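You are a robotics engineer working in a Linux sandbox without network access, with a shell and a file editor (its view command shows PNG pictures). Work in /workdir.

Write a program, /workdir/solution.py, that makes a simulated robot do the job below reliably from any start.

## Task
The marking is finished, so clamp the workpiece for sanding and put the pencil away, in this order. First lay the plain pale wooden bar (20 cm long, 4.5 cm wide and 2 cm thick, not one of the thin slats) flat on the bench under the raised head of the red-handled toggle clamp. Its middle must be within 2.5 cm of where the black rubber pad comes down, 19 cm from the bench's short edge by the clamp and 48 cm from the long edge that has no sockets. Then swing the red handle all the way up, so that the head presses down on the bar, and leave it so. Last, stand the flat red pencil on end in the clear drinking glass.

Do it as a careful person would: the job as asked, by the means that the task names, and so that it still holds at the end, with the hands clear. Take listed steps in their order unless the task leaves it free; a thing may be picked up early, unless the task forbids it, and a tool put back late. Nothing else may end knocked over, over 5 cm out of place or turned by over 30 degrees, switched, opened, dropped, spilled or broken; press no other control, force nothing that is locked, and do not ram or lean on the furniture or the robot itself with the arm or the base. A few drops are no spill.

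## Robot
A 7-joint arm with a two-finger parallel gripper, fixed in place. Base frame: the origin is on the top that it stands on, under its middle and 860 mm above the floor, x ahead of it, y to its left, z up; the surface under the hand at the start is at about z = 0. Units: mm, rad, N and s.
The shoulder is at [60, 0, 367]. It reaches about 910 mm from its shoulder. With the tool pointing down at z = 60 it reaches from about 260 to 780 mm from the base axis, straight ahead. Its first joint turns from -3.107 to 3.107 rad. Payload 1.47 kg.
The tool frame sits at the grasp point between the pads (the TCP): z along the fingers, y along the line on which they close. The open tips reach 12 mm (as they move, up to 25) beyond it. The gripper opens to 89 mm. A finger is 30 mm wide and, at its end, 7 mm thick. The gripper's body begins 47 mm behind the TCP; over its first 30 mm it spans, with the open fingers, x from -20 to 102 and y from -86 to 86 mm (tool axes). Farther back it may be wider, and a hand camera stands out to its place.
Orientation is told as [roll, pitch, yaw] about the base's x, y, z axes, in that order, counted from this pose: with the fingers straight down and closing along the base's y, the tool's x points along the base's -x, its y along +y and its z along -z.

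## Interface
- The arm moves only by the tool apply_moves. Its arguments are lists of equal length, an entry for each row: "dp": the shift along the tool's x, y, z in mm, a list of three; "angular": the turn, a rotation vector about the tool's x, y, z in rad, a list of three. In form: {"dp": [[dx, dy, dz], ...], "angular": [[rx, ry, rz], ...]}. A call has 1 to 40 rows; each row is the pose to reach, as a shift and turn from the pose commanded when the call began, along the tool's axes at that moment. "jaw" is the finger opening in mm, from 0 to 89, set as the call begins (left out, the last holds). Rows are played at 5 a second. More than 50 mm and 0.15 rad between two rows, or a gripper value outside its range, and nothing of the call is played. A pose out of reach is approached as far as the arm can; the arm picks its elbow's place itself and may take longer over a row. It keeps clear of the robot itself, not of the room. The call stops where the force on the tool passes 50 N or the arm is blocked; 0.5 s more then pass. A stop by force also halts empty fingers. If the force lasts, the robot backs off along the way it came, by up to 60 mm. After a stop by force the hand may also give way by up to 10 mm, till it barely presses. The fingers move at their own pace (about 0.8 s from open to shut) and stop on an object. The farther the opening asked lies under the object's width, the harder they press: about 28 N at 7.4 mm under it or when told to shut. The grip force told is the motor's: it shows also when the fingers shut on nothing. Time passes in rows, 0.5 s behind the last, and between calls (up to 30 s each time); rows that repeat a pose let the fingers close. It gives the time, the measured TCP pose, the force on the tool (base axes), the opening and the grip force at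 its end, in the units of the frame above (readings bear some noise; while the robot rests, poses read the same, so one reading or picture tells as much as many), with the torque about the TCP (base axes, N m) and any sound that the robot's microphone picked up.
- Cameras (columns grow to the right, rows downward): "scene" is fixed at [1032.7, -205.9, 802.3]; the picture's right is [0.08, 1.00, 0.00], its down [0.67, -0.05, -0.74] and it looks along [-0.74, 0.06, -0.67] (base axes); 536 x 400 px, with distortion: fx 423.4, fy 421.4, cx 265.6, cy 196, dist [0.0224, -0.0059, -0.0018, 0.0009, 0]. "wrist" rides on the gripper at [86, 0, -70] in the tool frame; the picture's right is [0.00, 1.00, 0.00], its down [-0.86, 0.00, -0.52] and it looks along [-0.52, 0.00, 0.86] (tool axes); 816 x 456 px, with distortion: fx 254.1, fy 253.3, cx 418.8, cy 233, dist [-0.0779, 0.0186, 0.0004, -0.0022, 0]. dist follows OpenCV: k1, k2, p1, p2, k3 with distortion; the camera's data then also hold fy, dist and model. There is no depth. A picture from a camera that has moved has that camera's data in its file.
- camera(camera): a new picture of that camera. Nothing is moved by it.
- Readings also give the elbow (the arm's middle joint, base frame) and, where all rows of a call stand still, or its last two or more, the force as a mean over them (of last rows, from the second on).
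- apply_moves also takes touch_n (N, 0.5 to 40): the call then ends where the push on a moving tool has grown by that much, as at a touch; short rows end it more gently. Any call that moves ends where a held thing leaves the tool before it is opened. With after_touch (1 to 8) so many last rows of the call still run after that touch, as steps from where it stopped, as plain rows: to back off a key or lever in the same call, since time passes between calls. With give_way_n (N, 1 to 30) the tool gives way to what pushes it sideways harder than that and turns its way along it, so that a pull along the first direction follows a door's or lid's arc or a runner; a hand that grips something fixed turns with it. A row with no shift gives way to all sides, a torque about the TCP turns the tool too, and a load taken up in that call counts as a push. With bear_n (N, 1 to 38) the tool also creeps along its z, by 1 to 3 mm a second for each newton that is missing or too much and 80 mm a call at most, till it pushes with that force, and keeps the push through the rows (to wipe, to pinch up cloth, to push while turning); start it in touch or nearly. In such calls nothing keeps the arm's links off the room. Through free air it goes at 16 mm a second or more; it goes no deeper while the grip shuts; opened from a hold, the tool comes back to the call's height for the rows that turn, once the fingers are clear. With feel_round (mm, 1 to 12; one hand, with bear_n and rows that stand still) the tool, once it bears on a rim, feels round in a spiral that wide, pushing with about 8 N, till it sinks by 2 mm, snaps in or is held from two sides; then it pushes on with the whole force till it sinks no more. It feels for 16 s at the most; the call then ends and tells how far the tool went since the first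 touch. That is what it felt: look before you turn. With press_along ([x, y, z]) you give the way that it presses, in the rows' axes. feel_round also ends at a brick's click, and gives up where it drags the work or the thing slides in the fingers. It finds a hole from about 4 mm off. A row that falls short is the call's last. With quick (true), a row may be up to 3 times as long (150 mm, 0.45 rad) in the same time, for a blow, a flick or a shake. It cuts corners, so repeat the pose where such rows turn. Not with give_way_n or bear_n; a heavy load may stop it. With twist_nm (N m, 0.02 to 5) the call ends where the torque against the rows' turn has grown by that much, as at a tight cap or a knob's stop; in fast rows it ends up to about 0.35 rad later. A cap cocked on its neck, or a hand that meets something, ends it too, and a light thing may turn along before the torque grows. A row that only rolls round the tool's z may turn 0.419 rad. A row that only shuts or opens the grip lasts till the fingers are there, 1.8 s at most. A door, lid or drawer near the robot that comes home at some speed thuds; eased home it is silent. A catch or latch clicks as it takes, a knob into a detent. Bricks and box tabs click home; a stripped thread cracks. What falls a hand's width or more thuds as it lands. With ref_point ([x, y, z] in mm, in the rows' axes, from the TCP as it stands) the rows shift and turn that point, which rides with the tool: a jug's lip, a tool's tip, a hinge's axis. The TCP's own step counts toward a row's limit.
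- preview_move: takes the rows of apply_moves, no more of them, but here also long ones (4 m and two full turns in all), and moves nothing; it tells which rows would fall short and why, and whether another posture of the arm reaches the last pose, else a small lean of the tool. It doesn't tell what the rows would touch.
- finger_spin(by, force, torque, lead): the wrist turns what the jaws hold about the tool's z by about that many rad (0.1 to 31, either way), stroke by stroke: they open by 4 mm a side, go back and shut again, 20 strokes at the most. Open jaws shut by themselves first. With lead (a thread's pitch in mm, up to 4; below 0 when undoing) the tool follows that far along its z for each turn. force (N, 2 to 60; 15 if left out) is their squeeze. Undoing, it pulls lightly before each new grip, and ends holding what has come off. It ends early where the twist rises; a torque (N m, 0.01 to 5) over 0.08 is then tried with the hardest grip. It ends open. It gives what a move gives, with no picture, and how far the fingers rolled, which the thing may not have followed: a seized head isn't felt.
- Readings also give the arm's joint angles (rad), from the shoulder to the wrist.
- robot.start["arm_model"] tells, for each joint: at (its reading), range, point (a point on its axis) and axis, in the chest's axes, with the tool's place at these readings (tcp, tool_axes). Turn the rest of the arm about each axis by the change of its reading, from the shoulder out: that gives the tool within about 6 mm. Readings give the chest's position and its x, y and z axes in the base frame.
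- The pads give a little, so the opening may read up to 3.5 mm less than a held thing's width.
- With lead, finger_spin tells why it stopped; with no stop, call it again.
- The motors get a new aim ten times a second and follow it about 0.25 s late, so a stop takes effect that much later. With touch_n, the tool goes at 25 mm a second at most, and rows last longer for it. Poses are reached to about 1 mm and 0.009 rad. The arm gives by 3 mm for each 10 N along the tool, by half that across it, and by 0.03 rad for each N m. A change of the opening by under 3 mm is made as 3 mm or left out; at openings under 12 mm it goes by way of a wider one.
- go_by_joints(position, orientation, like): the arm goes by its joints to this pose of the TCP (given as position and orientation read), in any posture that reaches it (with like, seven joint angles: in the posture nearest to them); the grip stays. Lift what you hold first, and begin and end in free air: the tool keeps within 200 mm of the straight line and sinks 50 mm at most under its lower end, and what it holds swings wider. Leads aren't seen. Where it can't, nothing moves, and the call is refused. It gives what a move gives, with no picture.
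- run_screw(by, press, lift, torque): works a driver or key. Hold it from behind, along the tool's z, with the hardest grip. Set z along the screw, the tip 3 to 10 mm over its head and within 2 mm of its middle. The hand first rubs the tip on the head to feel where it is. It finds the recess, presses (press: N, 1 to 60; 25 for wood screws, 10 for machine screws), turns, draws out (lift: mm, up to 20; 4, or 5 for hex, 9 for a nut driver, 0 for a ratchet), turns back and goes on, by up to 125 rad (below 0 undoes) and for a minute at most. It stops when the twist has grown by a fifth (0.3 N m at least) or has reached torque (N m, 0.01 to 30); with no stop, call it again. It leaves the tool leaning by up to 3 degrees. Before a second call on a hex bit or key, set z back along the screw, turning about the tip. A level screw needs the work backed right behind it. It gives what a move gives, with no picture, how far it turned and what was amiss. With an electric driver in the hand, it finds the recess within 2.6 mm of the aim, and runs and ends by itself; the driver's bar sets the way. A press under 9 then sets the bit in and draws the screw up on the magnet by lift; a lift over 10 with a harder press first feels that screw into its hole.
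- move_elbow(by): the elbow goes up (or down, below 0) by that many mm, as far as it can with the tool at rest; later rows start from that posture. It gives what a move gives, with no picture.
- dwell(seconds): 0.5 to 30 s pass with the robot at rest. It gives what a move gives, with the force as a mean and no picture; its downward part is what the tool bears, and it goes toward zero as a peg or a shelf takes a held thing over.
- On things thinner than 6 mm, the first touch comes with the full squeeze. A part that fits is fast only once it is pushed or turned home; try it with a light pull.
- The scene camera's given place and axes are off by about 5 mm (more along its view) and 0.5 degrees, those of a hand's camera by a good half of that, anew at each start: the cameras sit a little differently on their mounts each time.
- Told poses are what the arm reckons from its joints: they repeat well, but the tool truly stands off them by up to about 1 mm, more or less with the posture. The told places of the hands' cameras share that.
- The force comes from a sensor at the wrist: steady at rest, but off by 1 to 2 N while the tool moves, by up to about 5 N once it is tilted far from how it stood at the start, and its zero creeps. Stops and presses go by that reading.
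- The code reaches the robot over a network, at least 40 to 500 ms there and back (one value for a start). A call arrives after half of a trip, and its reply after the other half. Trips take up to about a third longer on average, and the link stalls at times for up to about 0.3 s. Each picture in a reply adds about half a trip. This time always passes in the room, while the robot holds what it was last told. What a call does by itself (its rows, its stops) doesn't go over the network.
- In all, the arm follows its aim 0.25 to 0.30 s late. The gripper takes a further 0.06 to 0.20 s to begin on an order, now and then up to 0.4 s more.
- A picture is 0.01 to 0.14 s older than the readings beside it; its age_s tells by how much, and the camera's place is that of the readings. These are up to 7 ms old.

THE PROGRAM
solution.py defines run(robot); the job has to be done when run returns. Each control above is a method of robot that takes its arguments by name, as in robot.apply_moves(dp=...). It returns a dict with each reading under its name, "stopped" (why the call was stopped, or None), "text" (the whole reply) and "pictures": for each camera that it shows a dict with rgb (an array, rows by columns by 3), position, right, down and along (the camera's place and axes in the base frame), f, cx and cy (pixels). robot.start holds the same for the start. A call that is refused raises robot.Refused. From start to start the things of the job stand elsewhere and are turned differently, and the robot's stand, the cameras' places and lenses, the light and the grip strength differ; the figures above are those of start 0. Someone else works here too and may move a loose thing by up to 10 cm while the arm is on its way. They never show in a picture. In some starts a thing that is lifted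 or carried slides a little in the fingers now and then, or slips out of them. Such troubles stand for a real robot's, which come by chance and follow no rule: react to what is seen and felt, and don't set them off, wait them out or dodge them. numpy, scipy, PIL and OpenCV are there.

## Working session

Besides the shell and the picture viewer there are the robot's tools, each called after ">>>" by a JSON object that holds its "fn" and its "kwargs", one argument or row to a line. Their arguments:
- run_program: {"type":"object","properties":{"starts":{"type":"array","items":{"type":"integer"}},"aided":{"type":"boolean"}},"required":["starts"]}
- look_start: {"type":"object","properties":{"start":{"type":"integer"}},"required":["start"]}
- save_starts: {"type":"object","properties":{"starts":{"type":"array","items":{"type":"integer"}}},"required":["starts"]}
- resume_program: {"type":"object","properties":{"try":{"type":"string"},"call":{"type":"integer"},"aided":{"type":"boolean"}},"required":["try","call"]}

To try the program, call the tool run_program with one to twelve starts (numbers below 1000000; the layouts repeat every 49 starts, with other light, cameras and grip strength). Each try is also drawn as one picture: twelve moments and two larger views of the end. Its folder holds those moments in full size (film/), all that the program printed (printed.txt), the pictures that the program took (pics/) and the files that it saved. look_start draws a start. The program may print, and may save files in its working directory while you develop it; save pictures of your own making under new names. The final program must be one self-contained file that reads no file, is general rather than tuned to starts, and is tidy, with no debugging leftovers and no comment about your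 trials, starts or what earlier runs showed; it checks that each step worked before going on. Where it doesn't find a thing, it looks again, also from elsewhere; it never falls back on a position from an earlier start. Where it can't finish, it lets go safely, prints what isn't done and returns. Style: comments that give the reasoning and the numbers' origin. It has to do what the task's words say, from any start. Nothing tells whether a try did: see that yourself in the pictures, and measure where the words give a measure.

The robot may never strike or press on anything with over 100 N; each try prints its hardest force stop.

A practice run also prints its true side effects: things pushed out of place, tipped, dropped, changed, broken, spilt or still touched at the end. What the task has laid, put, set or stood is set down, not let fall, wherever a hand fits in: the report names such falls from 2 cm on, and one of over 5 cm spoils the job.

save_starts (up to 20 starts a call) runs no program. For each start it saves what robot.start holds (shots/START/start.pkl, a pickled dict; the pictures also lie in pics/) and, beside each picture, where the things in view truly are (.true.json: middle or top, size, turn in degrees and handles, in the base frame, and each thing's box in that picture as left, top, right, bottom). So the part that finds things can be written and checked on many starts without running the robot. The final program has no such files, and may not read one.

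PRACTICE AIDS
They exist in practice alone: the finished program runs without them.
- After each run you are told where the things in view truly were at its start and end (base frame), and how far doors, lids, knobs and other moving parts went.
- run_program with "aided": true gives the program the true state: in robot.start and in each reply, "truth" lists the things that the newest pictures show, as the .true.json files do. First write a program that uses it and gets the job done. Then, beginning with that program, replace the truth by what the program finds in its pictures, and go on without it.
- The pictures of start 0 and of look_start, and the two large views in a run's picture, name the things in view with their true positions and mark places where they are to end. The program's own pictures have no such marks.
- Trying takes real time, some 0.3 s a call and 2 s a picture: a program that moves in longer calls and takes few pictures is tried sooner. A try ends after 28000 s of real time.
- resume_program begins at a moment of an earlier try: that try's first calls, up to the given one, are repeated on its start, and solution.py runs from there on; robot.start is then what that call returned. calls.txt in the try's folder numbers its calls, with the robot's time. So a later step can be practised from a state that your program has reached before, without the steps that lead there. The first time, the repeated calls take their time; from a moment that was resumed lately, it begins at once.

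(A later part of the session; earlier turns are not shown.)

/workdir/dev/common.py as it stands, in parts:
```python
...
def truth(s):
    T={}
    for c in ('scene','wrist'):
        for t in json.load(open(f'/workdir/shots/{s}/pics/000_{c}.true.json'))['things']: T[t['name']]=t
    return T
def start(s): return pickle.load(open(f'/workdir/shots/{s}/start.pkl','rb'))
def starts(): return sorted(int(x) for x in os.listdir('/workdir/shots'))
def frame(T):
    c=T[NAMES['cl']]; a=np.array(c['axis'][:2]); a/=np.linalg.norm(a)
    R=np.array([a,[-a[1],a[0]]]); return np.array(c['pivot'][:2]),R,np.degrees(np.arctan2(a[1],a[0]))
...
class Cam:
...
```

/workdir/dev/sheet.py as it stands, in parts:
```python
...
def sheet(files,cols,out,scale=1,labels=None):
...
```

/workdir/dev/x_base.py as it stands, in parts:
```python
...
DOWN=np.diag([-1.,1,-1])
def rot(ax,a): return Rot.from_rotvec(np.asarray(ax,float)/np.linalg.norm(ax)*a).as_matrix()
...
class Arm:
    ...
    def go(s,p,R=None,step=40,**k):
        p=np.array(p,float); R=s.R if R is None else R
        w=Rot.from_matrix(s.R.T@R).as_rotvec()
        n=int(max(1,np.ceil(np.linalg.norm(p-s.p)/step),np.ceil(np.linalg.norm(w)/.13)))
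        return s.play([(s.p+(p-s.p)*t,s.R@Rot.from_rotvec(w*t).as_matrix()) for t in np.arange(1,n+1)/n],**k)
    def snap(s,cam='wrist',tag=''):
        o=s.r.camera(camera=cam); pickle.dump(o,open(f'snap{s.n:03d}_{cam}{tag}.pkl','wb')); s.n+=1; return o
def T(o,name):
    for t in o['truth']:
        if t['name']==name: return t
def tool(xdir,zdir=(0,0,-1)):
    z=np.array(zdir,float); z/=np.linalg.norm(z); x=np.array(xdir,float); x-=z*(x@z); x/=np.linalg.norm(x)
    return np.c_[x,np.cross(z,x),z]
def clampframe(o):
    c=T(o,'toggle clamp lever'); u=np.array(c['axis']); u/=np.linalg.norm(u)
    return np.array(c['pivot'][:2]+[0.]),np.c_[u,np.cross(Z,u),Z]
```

View /workdir/dev/a.png

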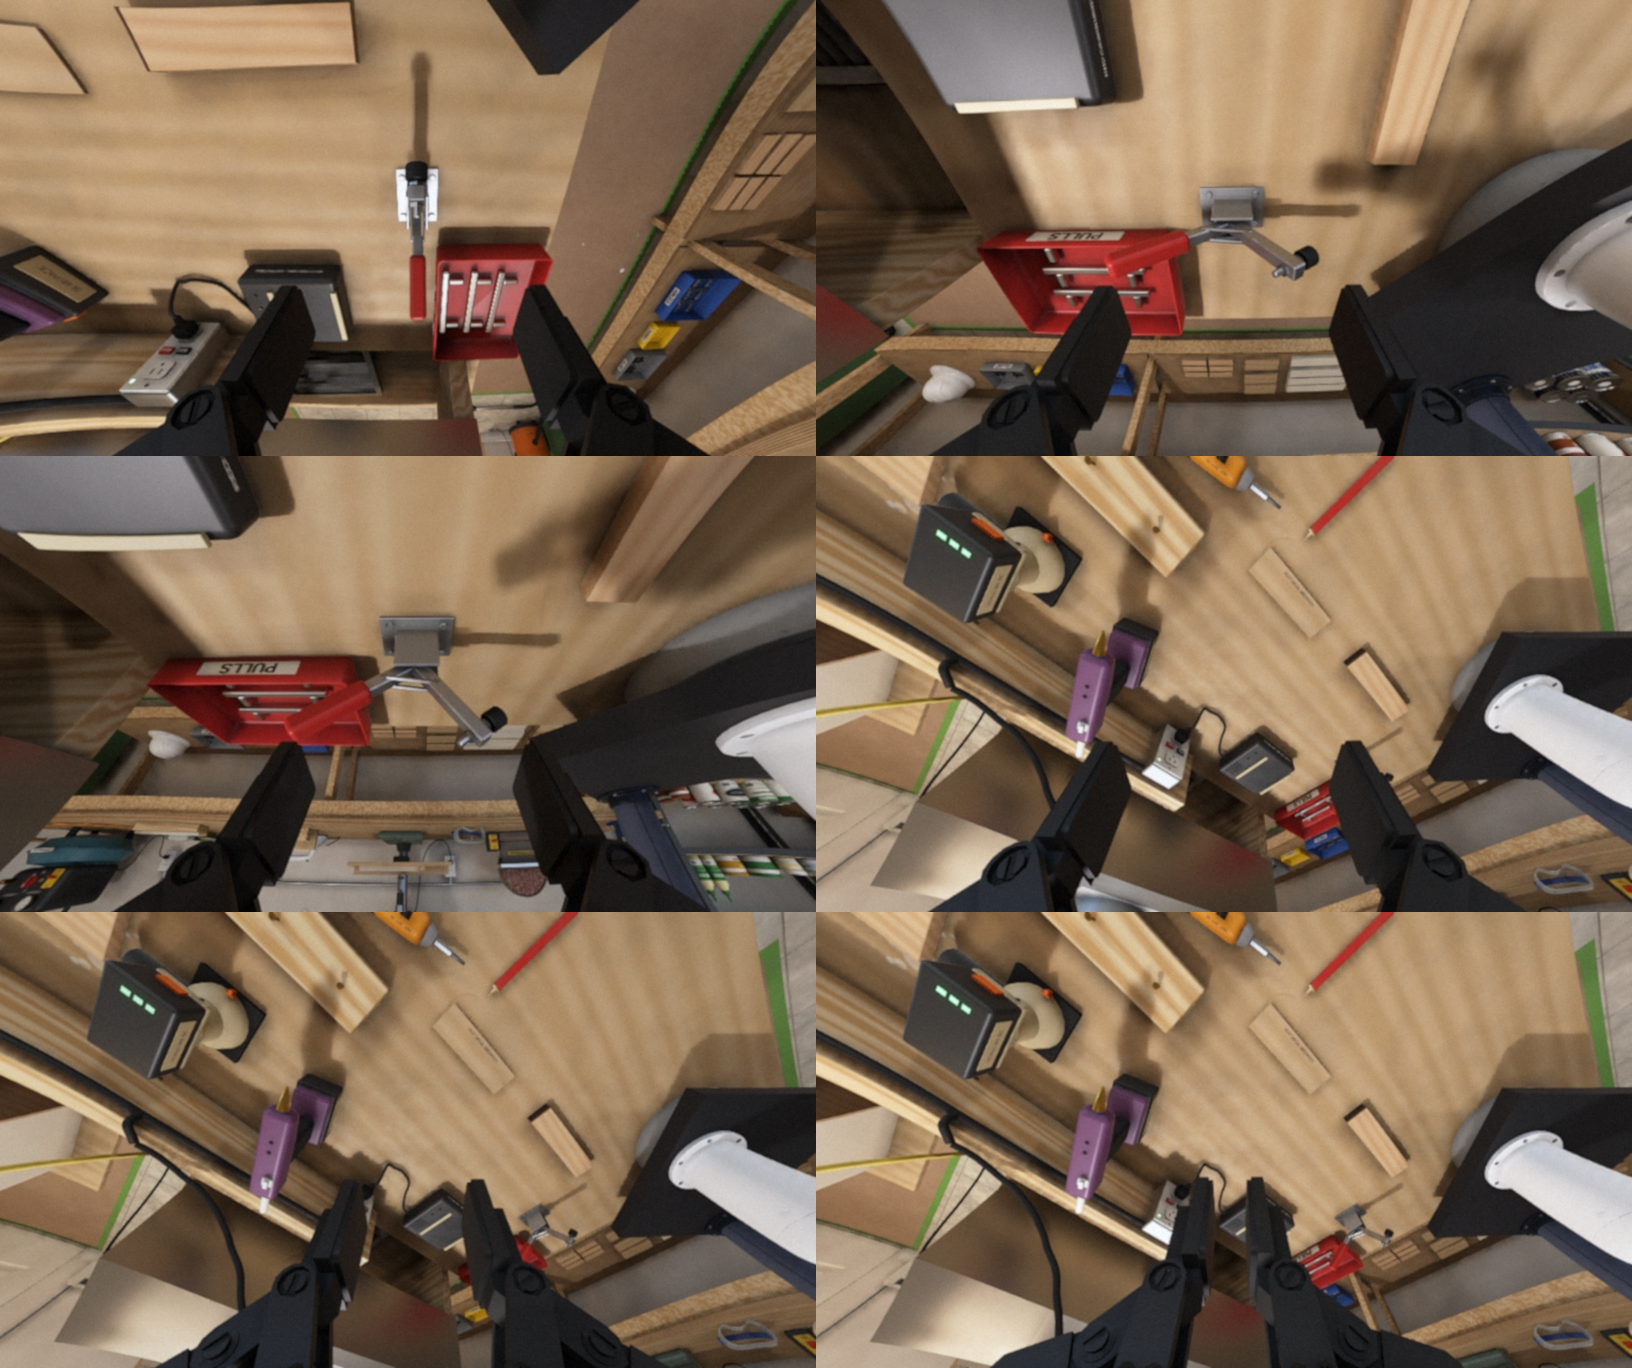

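View /workdir/dev/b.png

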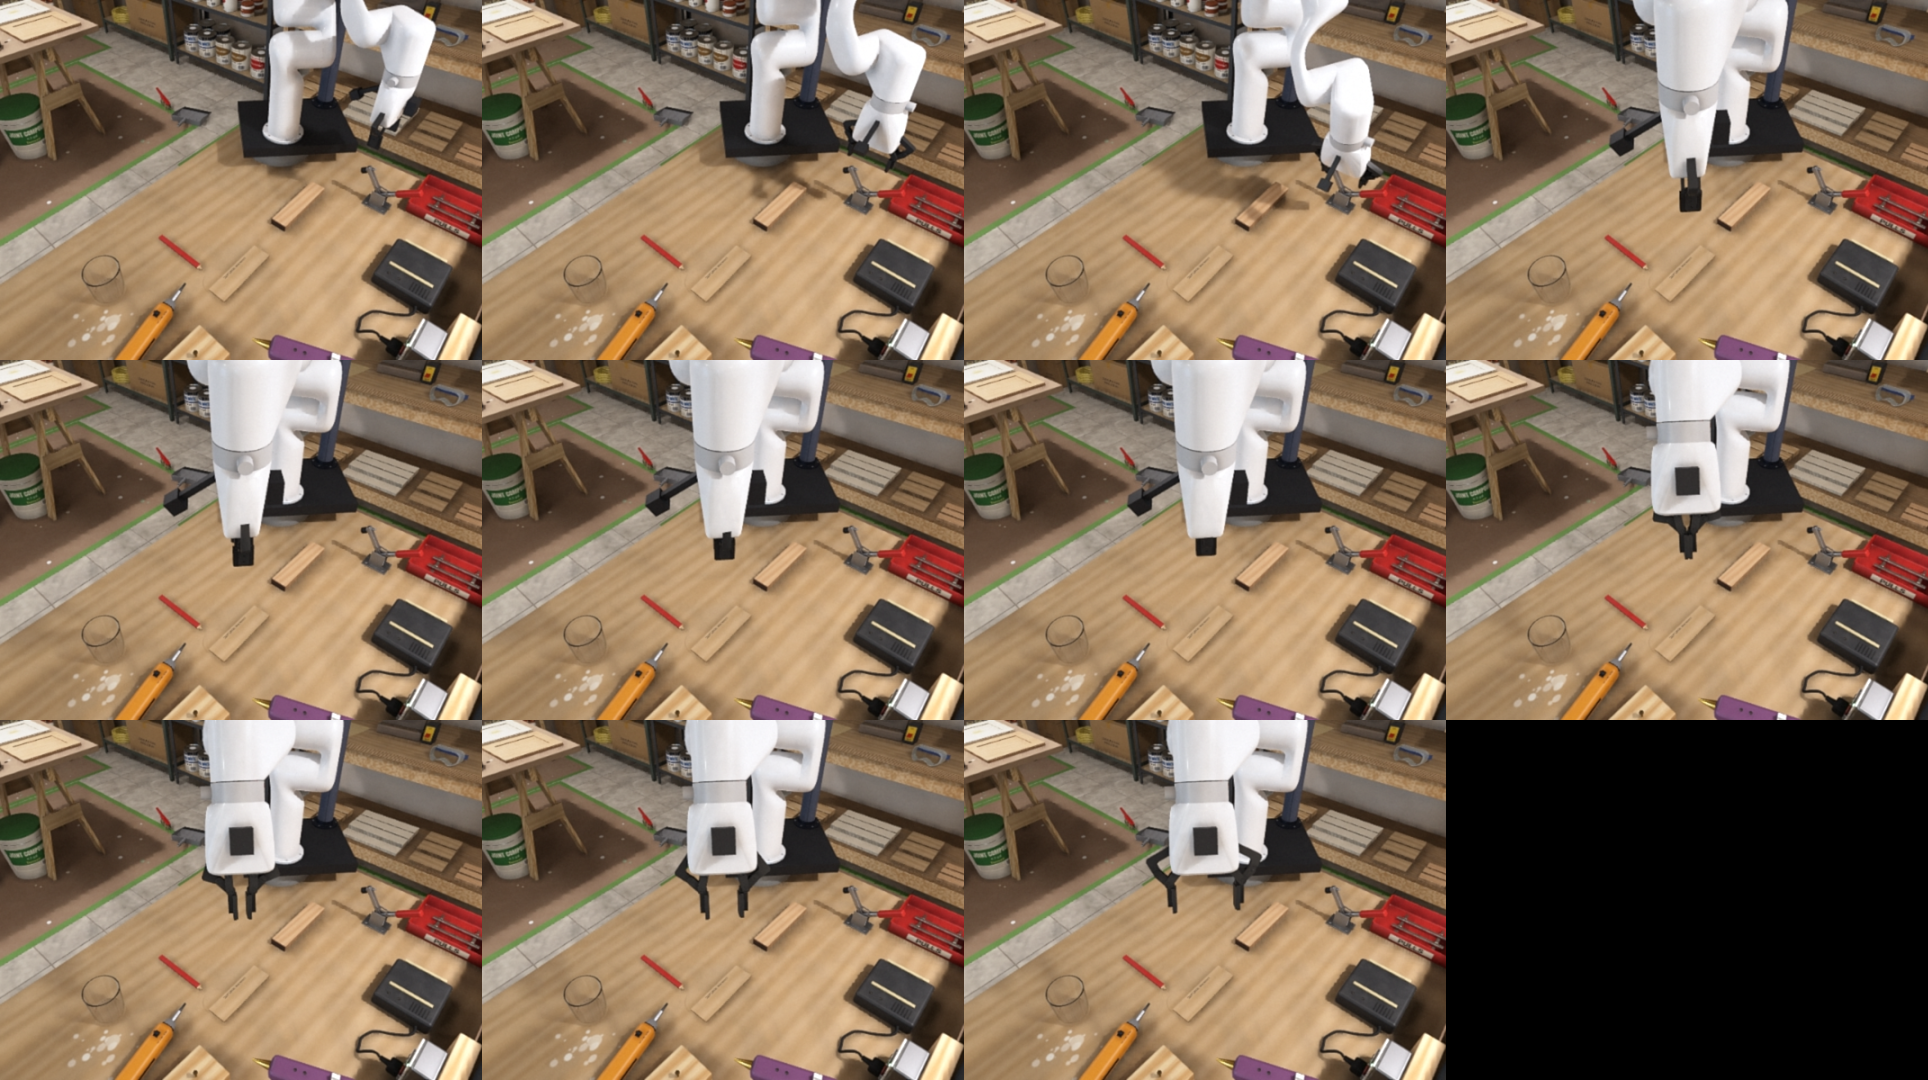

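```bash
cd /workdir/dev; cat >> common.py <<'E'
import cv2
class Cam:
    def __init__(s,p):
        s.rgb=p.get('rgb'); s.o=np.array(p['position'],float); M=np.array([p['right'],p['down'],p['along']],float)
        U,_,V=np.linalg.svd(M); s.M=U@V
        s.K=np.array([[p['f'],0,p['cx']],[0,p['fy'],p['cy']],[0,0,1.]]); s.d=np.array(p['dist'],float)
    def proj(s,P):
        q=(np.asarray(P,float)-s.o)@s.M.T; z=np.maximum(q[...,2],1e-3); x=q[...,0]/z;y=q[...,1]/z; r=np.minimum(x*x+y*y,9); k1,k2,p1,p2,k3=s.d
        g=1+r*(k1+r*(k2+r*k3))
        return np.stack([(x*g+2*p1*x*y+p2*(r+2*x*x))*s.K[0,0]+s.K[0,2],(y*g+p1*(r+2*y*y)+2*p2*x*y)*s.K[1,1]+s.K[1,2]],-1)
    def ray(s,px):
        n=cv2.undistortPointsIter(np.array(px,float).reshape(-1,1,2),s.K,s.d,None,None,(3,50,1e-9)).reshape(-1,2)
        r=np.c_[n,np.ones(len(n))]@s.M; return r/np.linalg.norm(r,axis=1)[:,None]
    def onz(s,px,z):
        r=s.ray(px); return s.o+r*((z-s.o[2])/r[:,2])[:,None]
    def plane(s,o,a,b,ra,rb,res):
        A,B=np.meshgrid(np.arange(*ra,res),np.arange(*rb,res)[::-1]); P=np.array(o)+A[...,None]*np.array(a)+B[...,None]*np.array(b)
        m=s.proj(P).astype(np.float32); return cv2.remap(np.ascontiguousarray(s.rgb[...,::-1]),m,None,cv2.INTER_CUBIC)
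def grid(im,ra,rb,res,st):
    im=im.copy(); ov=im.copy()
    for a in range(int(np.ceil(ra[0]/st))*st,ra[1],st):
        x=int(round((a-ra[0])/res)); cv2.line(ov,(x,0),(x,im.shape[0]),(255,255,0),1); cv2.putText(im,str(a),(x,im.shape[0]-4),0,.35,(255,255,255),1); cv2.putText(ov,str(a),(x,im.shape[0]-4),0,.35,(255,255,255),1)
    for b in range(int(np.ceil(rb[0]/st))*st,rb[1],st):
        y=im.shape[0]-1-int(round((b-rb[0])/res)); cv2.line(ov,(0,y),(im.shape[1],y),(255,255,0),1); cv2.putText(im,str(b),(0,y),0,.35,(255,255,255),1); cv2.putText(ov,str(b),(0,y),0,.35,(255,255,255),1)
    return cv2.addWeighted(im,.65,ov,.35,0)
def tri(obs):
    A=np.zeros((3,3));b=np.zeros(3)
    for o,r in obs: P=np.eye(3)-np.outer(r,r);A+=P;b+=P@o
    x=np.linalg.solve(A,b); return x,[np.linalg.norm(np.cross(x-o,r)) for o,r in obs]
def loadpic(path):
    p=json.load(open(path[:-4]+'.json')); p['rgb']=cv2.imread(path)[...,::-1].copy(); return p
def F3(s):
    o,R,y=frame(truth(s)); return np.r_[o,0],np.array([[*R[0],0],[*R[1],0],[0,0,1]]).T
E
python3 -c "
from common import *; from sheet import *
O,F=F3(0); O=np.array([297,240.5,0]); L=[]
for f in ('007','010'):
    c=Cam(loadpic(f'../runs/003_start0/pics/{f}_wrist.png')); L.append(grid(c.plane(O,F[:,1],F[:,2],(-100,130),(-20,150),.3),(-100,130),(-20,150),.3,10))
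c=Cam(loadpic(f'../runs/003_start0/pics/004_wrist.png'))
h=F@np.array([0,np.cos(.6),np.sin(.6)])
L.append(grid(c.plane(O+[0,0,42],h,F[:,0],(-100,130),(-50,50),.3),(-100,130),(-50,50),.3,10))
L.append(grid(c.plane(O+[0,0,3],F[:,1],F[:,0],(-100,130),(-50,50),.3),(-100,130),(-50,50),.3,10))
S=np.vstack([np.hstack(L[:2]),np.hstack(L[2:])]); cv2.imwrite('a.png',S)
L=[]
for s in (0,2,3,4,5,8,10,11):
    c=Cam(start(s)['pictures']['scene']); L.append(grid(c.plane([0,0,100],[1,0,0],[0,1,0],(-300,300),(-300,350),1.7),(-300,300),(-300,350),1.7,50))
sheet(L,4,'b.png')
for s in starts()[:12]:
    d=start(s); print(s,d['chest position'],d['arm_model']['point'][0],d['joint angles'],d['elbow'],d['position'])
"
```

```text
0 [0.1, 0.1, 366.9] [60.0, 0.0, 0.0] [-0.997, -0.253, 0.475, 2.182, 0.124, 1.189, 2.559] [65.2, 37.0, 662.0] [423.0, -187.2, 359.2]
1 [0.1, -0.1, 367.0] [60.0, 0.0, 0.0] [0.735, 0.058, 0.105, 1.892, -0.005, 1.192, -2.299] [107.0, 49.8, 656.9] [389.4, 365.6, 355.0]
2 [0.0, 0.1, 367.1] [60.0, 0.0, 0.0] [-0.798, -0.223, 0.127, 2.063, 0.03, 1.3, 2.461] [55.0, 14.9, 664.0] [387.8, -252.2, 400.5]
3 [0.2, 0.1, 366.9] [60.0, 0.0, 0.0] [-0.902, -0.239, 0.307, 2.058, 0.075, 1.312, 2.519] [59.0, 26.0, 663.9] [409.8, -218.1, 404.1]
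4 [-0.1, 0.1, 366.8] [60.0, 0.0, 0.0] [1.319, -0.878, -1.035, 2.196, -0.724, 1.517, -2.595] [52.1, -212.8, 575.1] [438.5, -38.9, 367.0]
5 [0.1, -0.0, 367.1] [60.0, 0.0, 0.0] [1.36, -0.939, -0.972, 2.3, -0.733, 1.515, -2.449] [56.3, -222.9, 564.1] [413.6, 6.6, 356.4]
6 [-0.1, 0.0, 367.1] [60.0, 0.0, 0.0] [0.499, 0.072, 0.166, 2.014, -0.014, 1.056, -2.47] [120.0, 41.9, 656.2] [443.1, 298.2, 307.6]
7 [-0.2, -0.0, 366.9] [60.0, 0.0, 0.0] [1.054, 0.052, 0.096, 1.799, -0.003, 1.292, -1.99] [89.1, 61.0, 657.0] [263.0, 450.2, 389.9]
8 [-0.0, 0.1, 367.2] [60.0, 0.0, 0.0] [-1.03, -0.093, 0.035, 2.042, 0.003, 1.19, 2.147] [74.9, -21.0, 664.0] [305.2, -375.5, 361.6]
9 [-0.1, 0.1, 367.0] [60.0, 0.0, 0.0] [-0.813, -0.295, 0.4, 2.302, 0.126, 1.115, 2.656] [48.0, 42.1, 660.9] [422.0, -143.4, 332.9]
10 [0.1, -0.0, 367.2] [60.0, 0.0, 0.0] [1.452, 1.059, -1.932, 2.231, 0.956, 1.513, 2.283] [137.9, 239.0, 527.0] [461.2, -37.2, 304.7]
11 [0.0, 0.1, 367.2] [60.0, 0.0, 0.0] [-1.611, 0.796, 1.887, 2.192, -0.771, 1.34, -2.525] [102.0, -199.9, 584.0] [477.9, -0.5, 313.1]
```

View /workdir/dev/a.png

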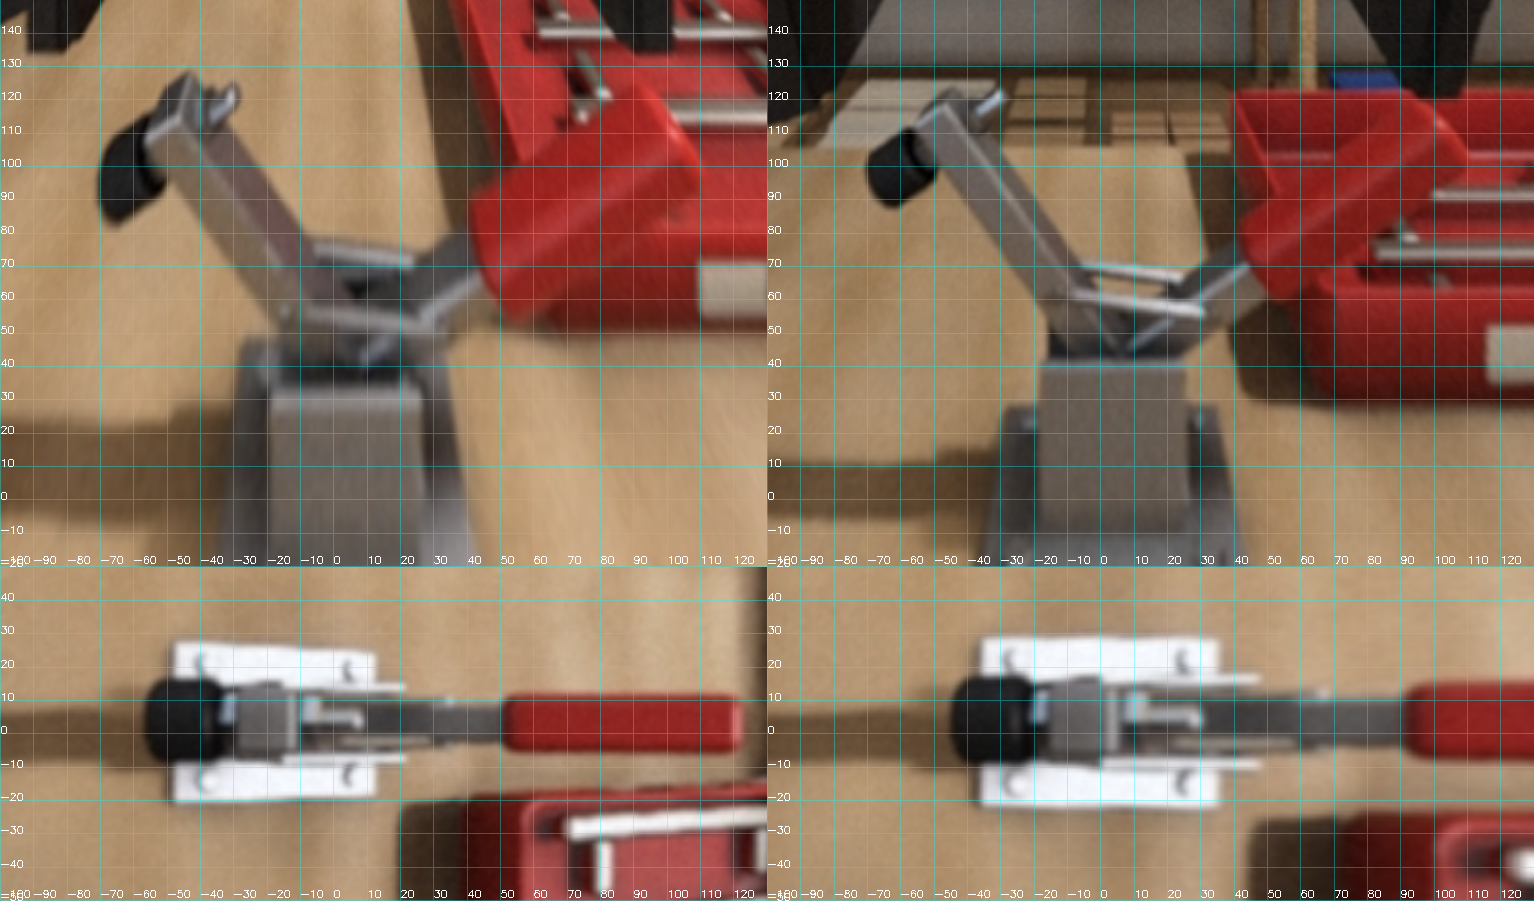

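View /workdir/dev/b.png

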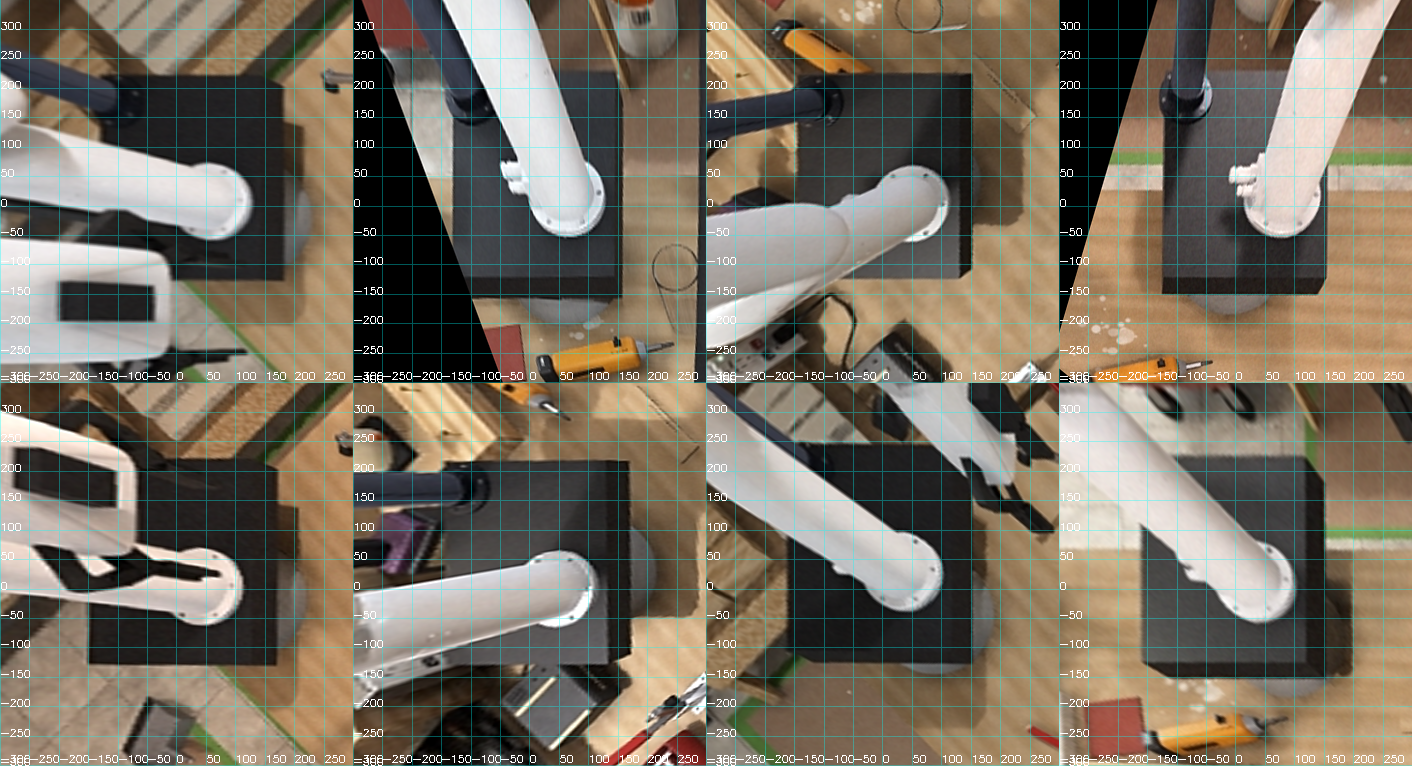

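```bash
cd /workdir/dev
python3 -c "
from common import *; from sheet import *
def box(im,c,O,F,lo,hi,col,k):
    import itertools
    for a in range(3):
        for s in itertools.product((0,1),repeat=2):
            p=np.array(lo,float);o=[i for i in range(3) if i!=a]
            for i,t in zip(o,s): p[i]=(lo,hi)[t][i]
            q=p.copy();q[a]=hi[a]
            P=O+np.linspace(p,q,20)@F.T; P=P[(P-c.o)@c.M[2]>50]
            if len(P)>1: cv2.polylines(im,[((c.proj(P)+.5)*k).astype(np.int32)],False,col,1)
B=[((-190,-560,0),(1710,320,0)),((-190,340,0),(570,800,300)),((290,250,0),(1400,320,170)),((510,20,0),(630,240,215)),((700,60,0),(860,200,180)),((600,-130,0),(930,-20,50)),((550,-230,0),(800,-150,45)),((340,190,0),(420,250,130))]
L=[]
for s in (7,8,9,3,13,30):
    c=Cam(start(s)['pictures']['scene']);O,F=F3(s); im=cv2.resize(c.rgb[...,::-1],None,fx=1.2,fy=1.2)
    for lo,hi in B: box(im,c,O,F,lo,hi,(255,255,0),1.2)
    L.append(im)
sheet(L,3,'a.png')
"
```

```text
(no output)
```

View /workdir/dev/a.png

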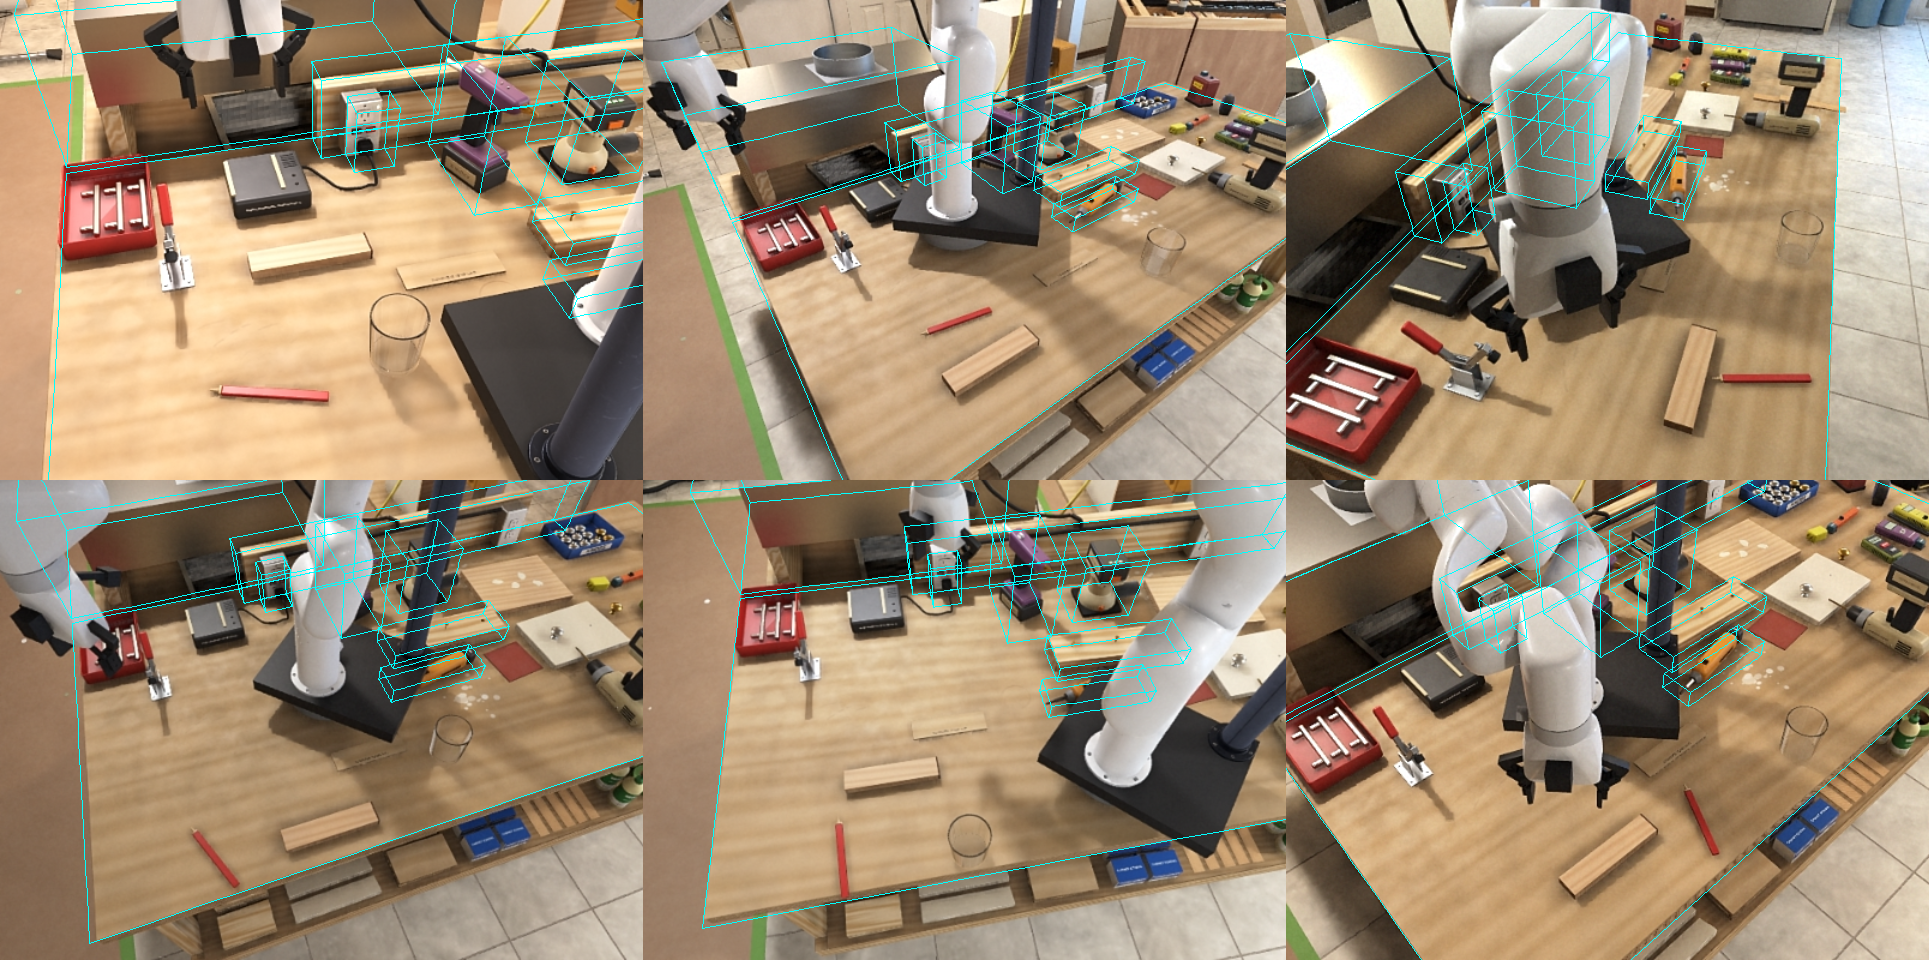

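```bash
cd /workdir
cat dev/x_base.py > solution.py; cat >> solution.py <<'E'
def run(robot):
    a=Arm(robot); S=robot.start
    O,F=clampframe(S); W=lambda *p:O+F@np.array(p,float); D=lambda *p:F@np.array(p,float)
    def rep(t,o): print(t,np.round(F.T@(a.mp-O),1),'F',np.round(F.T@o['contact_force'],1),'T',np.round(F.T@o['torque'],2),o['gripper_width'],o['grasp_force'],o['stopped'],[l for l in o['text'].split('\n') if 'sound' in l or 'heard' in l],o['joint angles'])
    b=np.array(T(S,'burnt-ended scribe strip')['centre']); g=b+D(60,0,0); g[2]=27
    R=tool(D(1,0,0))
    a.go(g+[0,0,200],rot(Z,1.2)@DOWN); a.go(g+[0,0,120],R,jaw=70); a.snap()
    rep('down',a.go(g,step=20)); rep('grip',a.go(g,jaw=0)); a.snap()
    rep('lift',a.go(g+[0,0,25],step=10)); a.snap(); a.snap('scene')
    rep('front',a.go(W(60,-140,45),step=20)); rep('in',a.go(W(60,-80,45),step=10)); a.snap()
    rep('set',a.go(W(60,-80,20),step=2,touch_n=4)); a.snap(); rep('open',a.go(a.p,jaw=70)); a.go(W(70,-80,200)); a.snap()
    a.go(W(0,80,200),tool(D(0,1,0)),jaw=50)
    def lev(th,r=105):
        ph=np.radians(-25+(th-35)*.6); t=np.radians(th); z=D(0,np.sin(ph),-np.cos(ph))
        return W(0,r*np.cos(t),42+r*np.sin(t))-5*z,tool(D(0,1,0),z)
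    p,R=lev(35); a.go(p-60*R[:,2],R); a.snap(); rep('at',a.go(p,R,step=10)); rep('grip',a.go(p,jaw=0)); a.snap()
    for th in list(range(38,81,3))+list(range(81,98)):
        o=a.go(*lev(th)); rep(th,o); print('    ',T(robot.camera(camera='scene'),'toggle clamp lever')['now'] if th%3==0 or th>84 else '')
        if np.linalg.norm(o['contact_force'])>35 or o['stopped']: break
    a.snap(); rep('open',a.go(a.p,jaw=50)); a.go(a.p+[0,0,80]); a.snap('scene')
    pe=T(S,'carpenter pencil'); y=np.radians(pe['yaw']); d=np.array([np.cos(y),np.sin(y),0]); c=np.array(pe['centre']); c[2]=0
    al=np.radians(35); R=tool(d,d*np.sin(al)-Z*np.cos(al))
    corner=c-50*d; p=corner-R@[-15,0,25]
    a.go([400,0,250],tool([1,0,0])); a.go(p+[0,0,100],R,jaw=14); a.snap(); a.go(a.p,jaw=35)
    a.go(p+[0,0,15]); o=a.go(p-[0,0,8],step=1.5,touch_n=3); rep('touch',o); print('expected',p[2],o['text'])
    a.go(a.p+[0,0,2]); rep('grip',a.go(a.p,jaw=0)); a.snap(); rep('lift',a.go(a.p+[0,0,40],step=10)); a.snap(); a.snap('scene')
    a.go(a.p+[0,0,200])
    G=np.array(T(S,'tumbler')['centre']); G[2]=0
    e=np.array([1,0,0.]); t=np.pi/2-al; R=tool(e,-e*np.sin(t)-Z*np.cos(t))
    tipoff=np.array([-15,0,25])+np.array([np.cos(al),0,np.sin(al)])*122.5+np.array([np.sin(al),0,-np.cos(al)])*3
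    a.go(G+[0,0,120]-R@tipoff,R); a.snap(); a.snap('scene')
    a.go(G+[0,0,30]-R@tipoff,step=15); o=a.go(G+[0,0,0]-R@tipoff,step=1.5,touch_n=2); rep('bottom',o); print('tip',a.mp+a.mR@tipoff); a.snap(); a.snap('scene')
    rep('open',a.go(a.p,jaw=40)); a.snap(); a.go(a.p-60*R[:,2]+[0,0,20],step=10); a.go(a.p+[0,0,60]); a.snap(); print(T(a.snap('scene'),'carpenter pencil'))
E
```

```text
(no output)
```

>>> {"fn": "run_program", "kwargs": {
  "starts": [0],
  "aided": true
}}

```text
start 0: the program ran to its end; ended at 101 s after 100 calls; force stops 0; side effects: none; picture: runs/004_start0/film.png
truly, at the start (base frame, mm): burnt-ended scribe strip middle [291.0, 16.0, 10.0], turned -45.0 degrees; fitter's bench top top [750.0, -382.0, 0.0], turned -45.0 degrees; toggle clamp lever middle [313.0, 256.0, 80.0], turned to -0.0 degrees (shut 0.0, open 55.0); carpenter pencil middle [423.0, -320.0, 4.0], turned 45.0 degrees; tumbler middle [528.0, -474.0, 46.0], turned 125.0 degrees; countertop template strip middle [497.0, -167.0, 3.0], turned -45.0 degrees; screwdriver bit middle [556.0, -315.0, 19.0], turned to 0.0 degrees (shut 0.0, open 360.0); screwdriver direction switch middle [612.0, -354.0, 42.0], slid to 8.0 (shut 0.0, open 16.0); glue gun switch middle [797.0, -45.0, 211.0], slid to 0.0 (shut 0.0, open 12.0); hot glue gun trigger middle [781.0, -94.0, 146.0], turned to -0.0 degrees (shut 0.0, open 18.0); left cleat screw middle [706.0, -269.0, 46.0], slid to 0.0 (shut 0.0, open 17.0)
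truly, at the end (base frame, mm): 
truly, parts that move: toggle clamp lever turns from 0 (shut) to 55 (open) degrees: -0 at the start, -0 to 55 on the way, 55 at the end; screwdriver bit turns from 0 (shut) to 360 (open) degrees: 0 at the start, 0 to 0 on the way, 0 at the end; screwdriver direction switch slides from 0 (shut) to 16 (open) mm: 8 at the start, 8 to 8 on the way, 8 at the end; glue gun switch slides from 0 (shut) to 12 (open) mm: 0 at the start, 0 to 0 on the way, 0 at the end; hot glue gun trigger turns from 0 (shut) to 18 (open) degrees: -0 at the start, -0 to -0 on the way, -0 at the end; left cleat screw slides from 0 (shut) to 17 (open) mm: 0 at the start, 0 to 0 on the way, 0 at the end; outlet test button slides from 0 (shut) to 3 (open) mm: -0 at the start, -0 to -0 on the way, -0 at the end; outlet reset button slides from 0 (shut) to 3 (open) mm: -0 at the start, -0 to -0 on the way, -0 at the end
7] T [ 0.54 -0.06  0.01] 17.9 27.4 None [] [0.789, -0.154, 0.005, 2.916, -0.002, 0.136, 0.009]
     55.0
97 [-0.000e+00 -1.000e-01  1.541e+02] F [ -1.3  28.6 -10.6] T [ 0.52  0.   -0.01] 17.9 28.3 None [] [0.78, -0.161, 0.014, 2.929, -0.012, 0.117, 0.019]
     55.0
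open [-1.000e-01 -2.000e-01  1.541e+02] F [-0.4  0.5  0.8] T [-0.11 -0.05 -0.01] 49.6 0.0 None [] [0.78, -0.159, 0.014, 2.929, -0.01, 0.117, 0.019]
STOP t: 78.9
position: [385.1, -357.9, 28.9]
orientation: [-0.002, 0.613, -2.358]
contact_force: [-0.1, 0.4, 2.1]
torque: [-0.13, 0.09, 0.0]
gripper_width: 34.7
grasp_force: 0.1
joint angles: [1.342, -0.997, -2.384, 2.005, -0.124, 0.597, -1.899]
elbow: [35.0, -267.9, 493.8]
joints allow a turn about the tool's z of: [5.585, -1.745]
chest position: [0.1, 0.1, 366.9]
chest axes: [[1.0, 0.0, 0.0], [0.0, 1.0, 0.0], [0.0, 0.0, 1.0]]
stopped in row 12: the force on the tool changed by as much as was asked; the commanded pose now lies on the row's line, as far along as the tool got
touch [ 485.8 -361.2   28.9] F [-0.4  0.2  2.1] T [-0.16 -0.03  0.  ] 34.7 0.1 stopped in row 12: the force on the tool changed by as much as was asked; the commanded pose now lies on the row's line, as far along as the tool got [] [1.342, -0.997, -2.384, 2.005, -0.124, 0.597, -1.899]
expected 29.08244765249049 t: 78.9
position: [385.1, -357.9, 28.9]
orientation: [-0.002, 0.613, -2.358]
contact_force: [-0.1, 0.4, 2.1]
torque: [-0.13, 0.09, 0.0]
gripper_width: 34.7
grasp_force: 0.1
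joint angles: [1.342, -0.997, -2.384, 2.005, -0.124, 0.597, -1.899]
elbow: [35.0, -267.9, 493.8]
joints allow a turn about the tool's z of: [5.585, -1.745]
chest position: [0.1, 0.1, 366.9]
chest axes: [[1.0, 0.0, 0.0], [0.0, 1.0, 0.0], [0.0, 0.0, 1.0]]
stopped in row 12: the force on the tool changed by as much as was asked; the commanded pose now lies on the row's line, as far along as the tool got
grip [ 485.1 -360.8   30.8] F [-0.2  0.5  1.4] T [-0.18 -0.02  0.  ] 14.1 28.0 None [] [1.34, -0.991, -2.381, 2.009, -0.122, 0.599, -1.897]
lift [ 485.4 -361.3   71.2] F [0.  0.3 1.4] T [-0.17 -0.01  0.  ] 14.1 28.5 None [] [1.281, -0.906, -2.307, 2.047, -0.103, 0.656, -1.869]
bottom [ 626.7 -296.6  180. ] F [ 0.7 -0.6 -0.7] T [ 0.06  0.11 -0.06] 14.1 27.4 None [] [2.513, -1.328, -3.035, 0.347, -0.363, 1.868, -0.894]
tip [ 562.3458816  -387.08034436   59.34772043]
open [ 626.6 -296.7  179.8] F [ 0.8 -0.4 -0.6] T [ 0.03  0.13 -0.04] 40.0 0.0 None [] [2.513, -1.328, -3.035, 0.349, -0.363, 1.868, -0.894]
None
```

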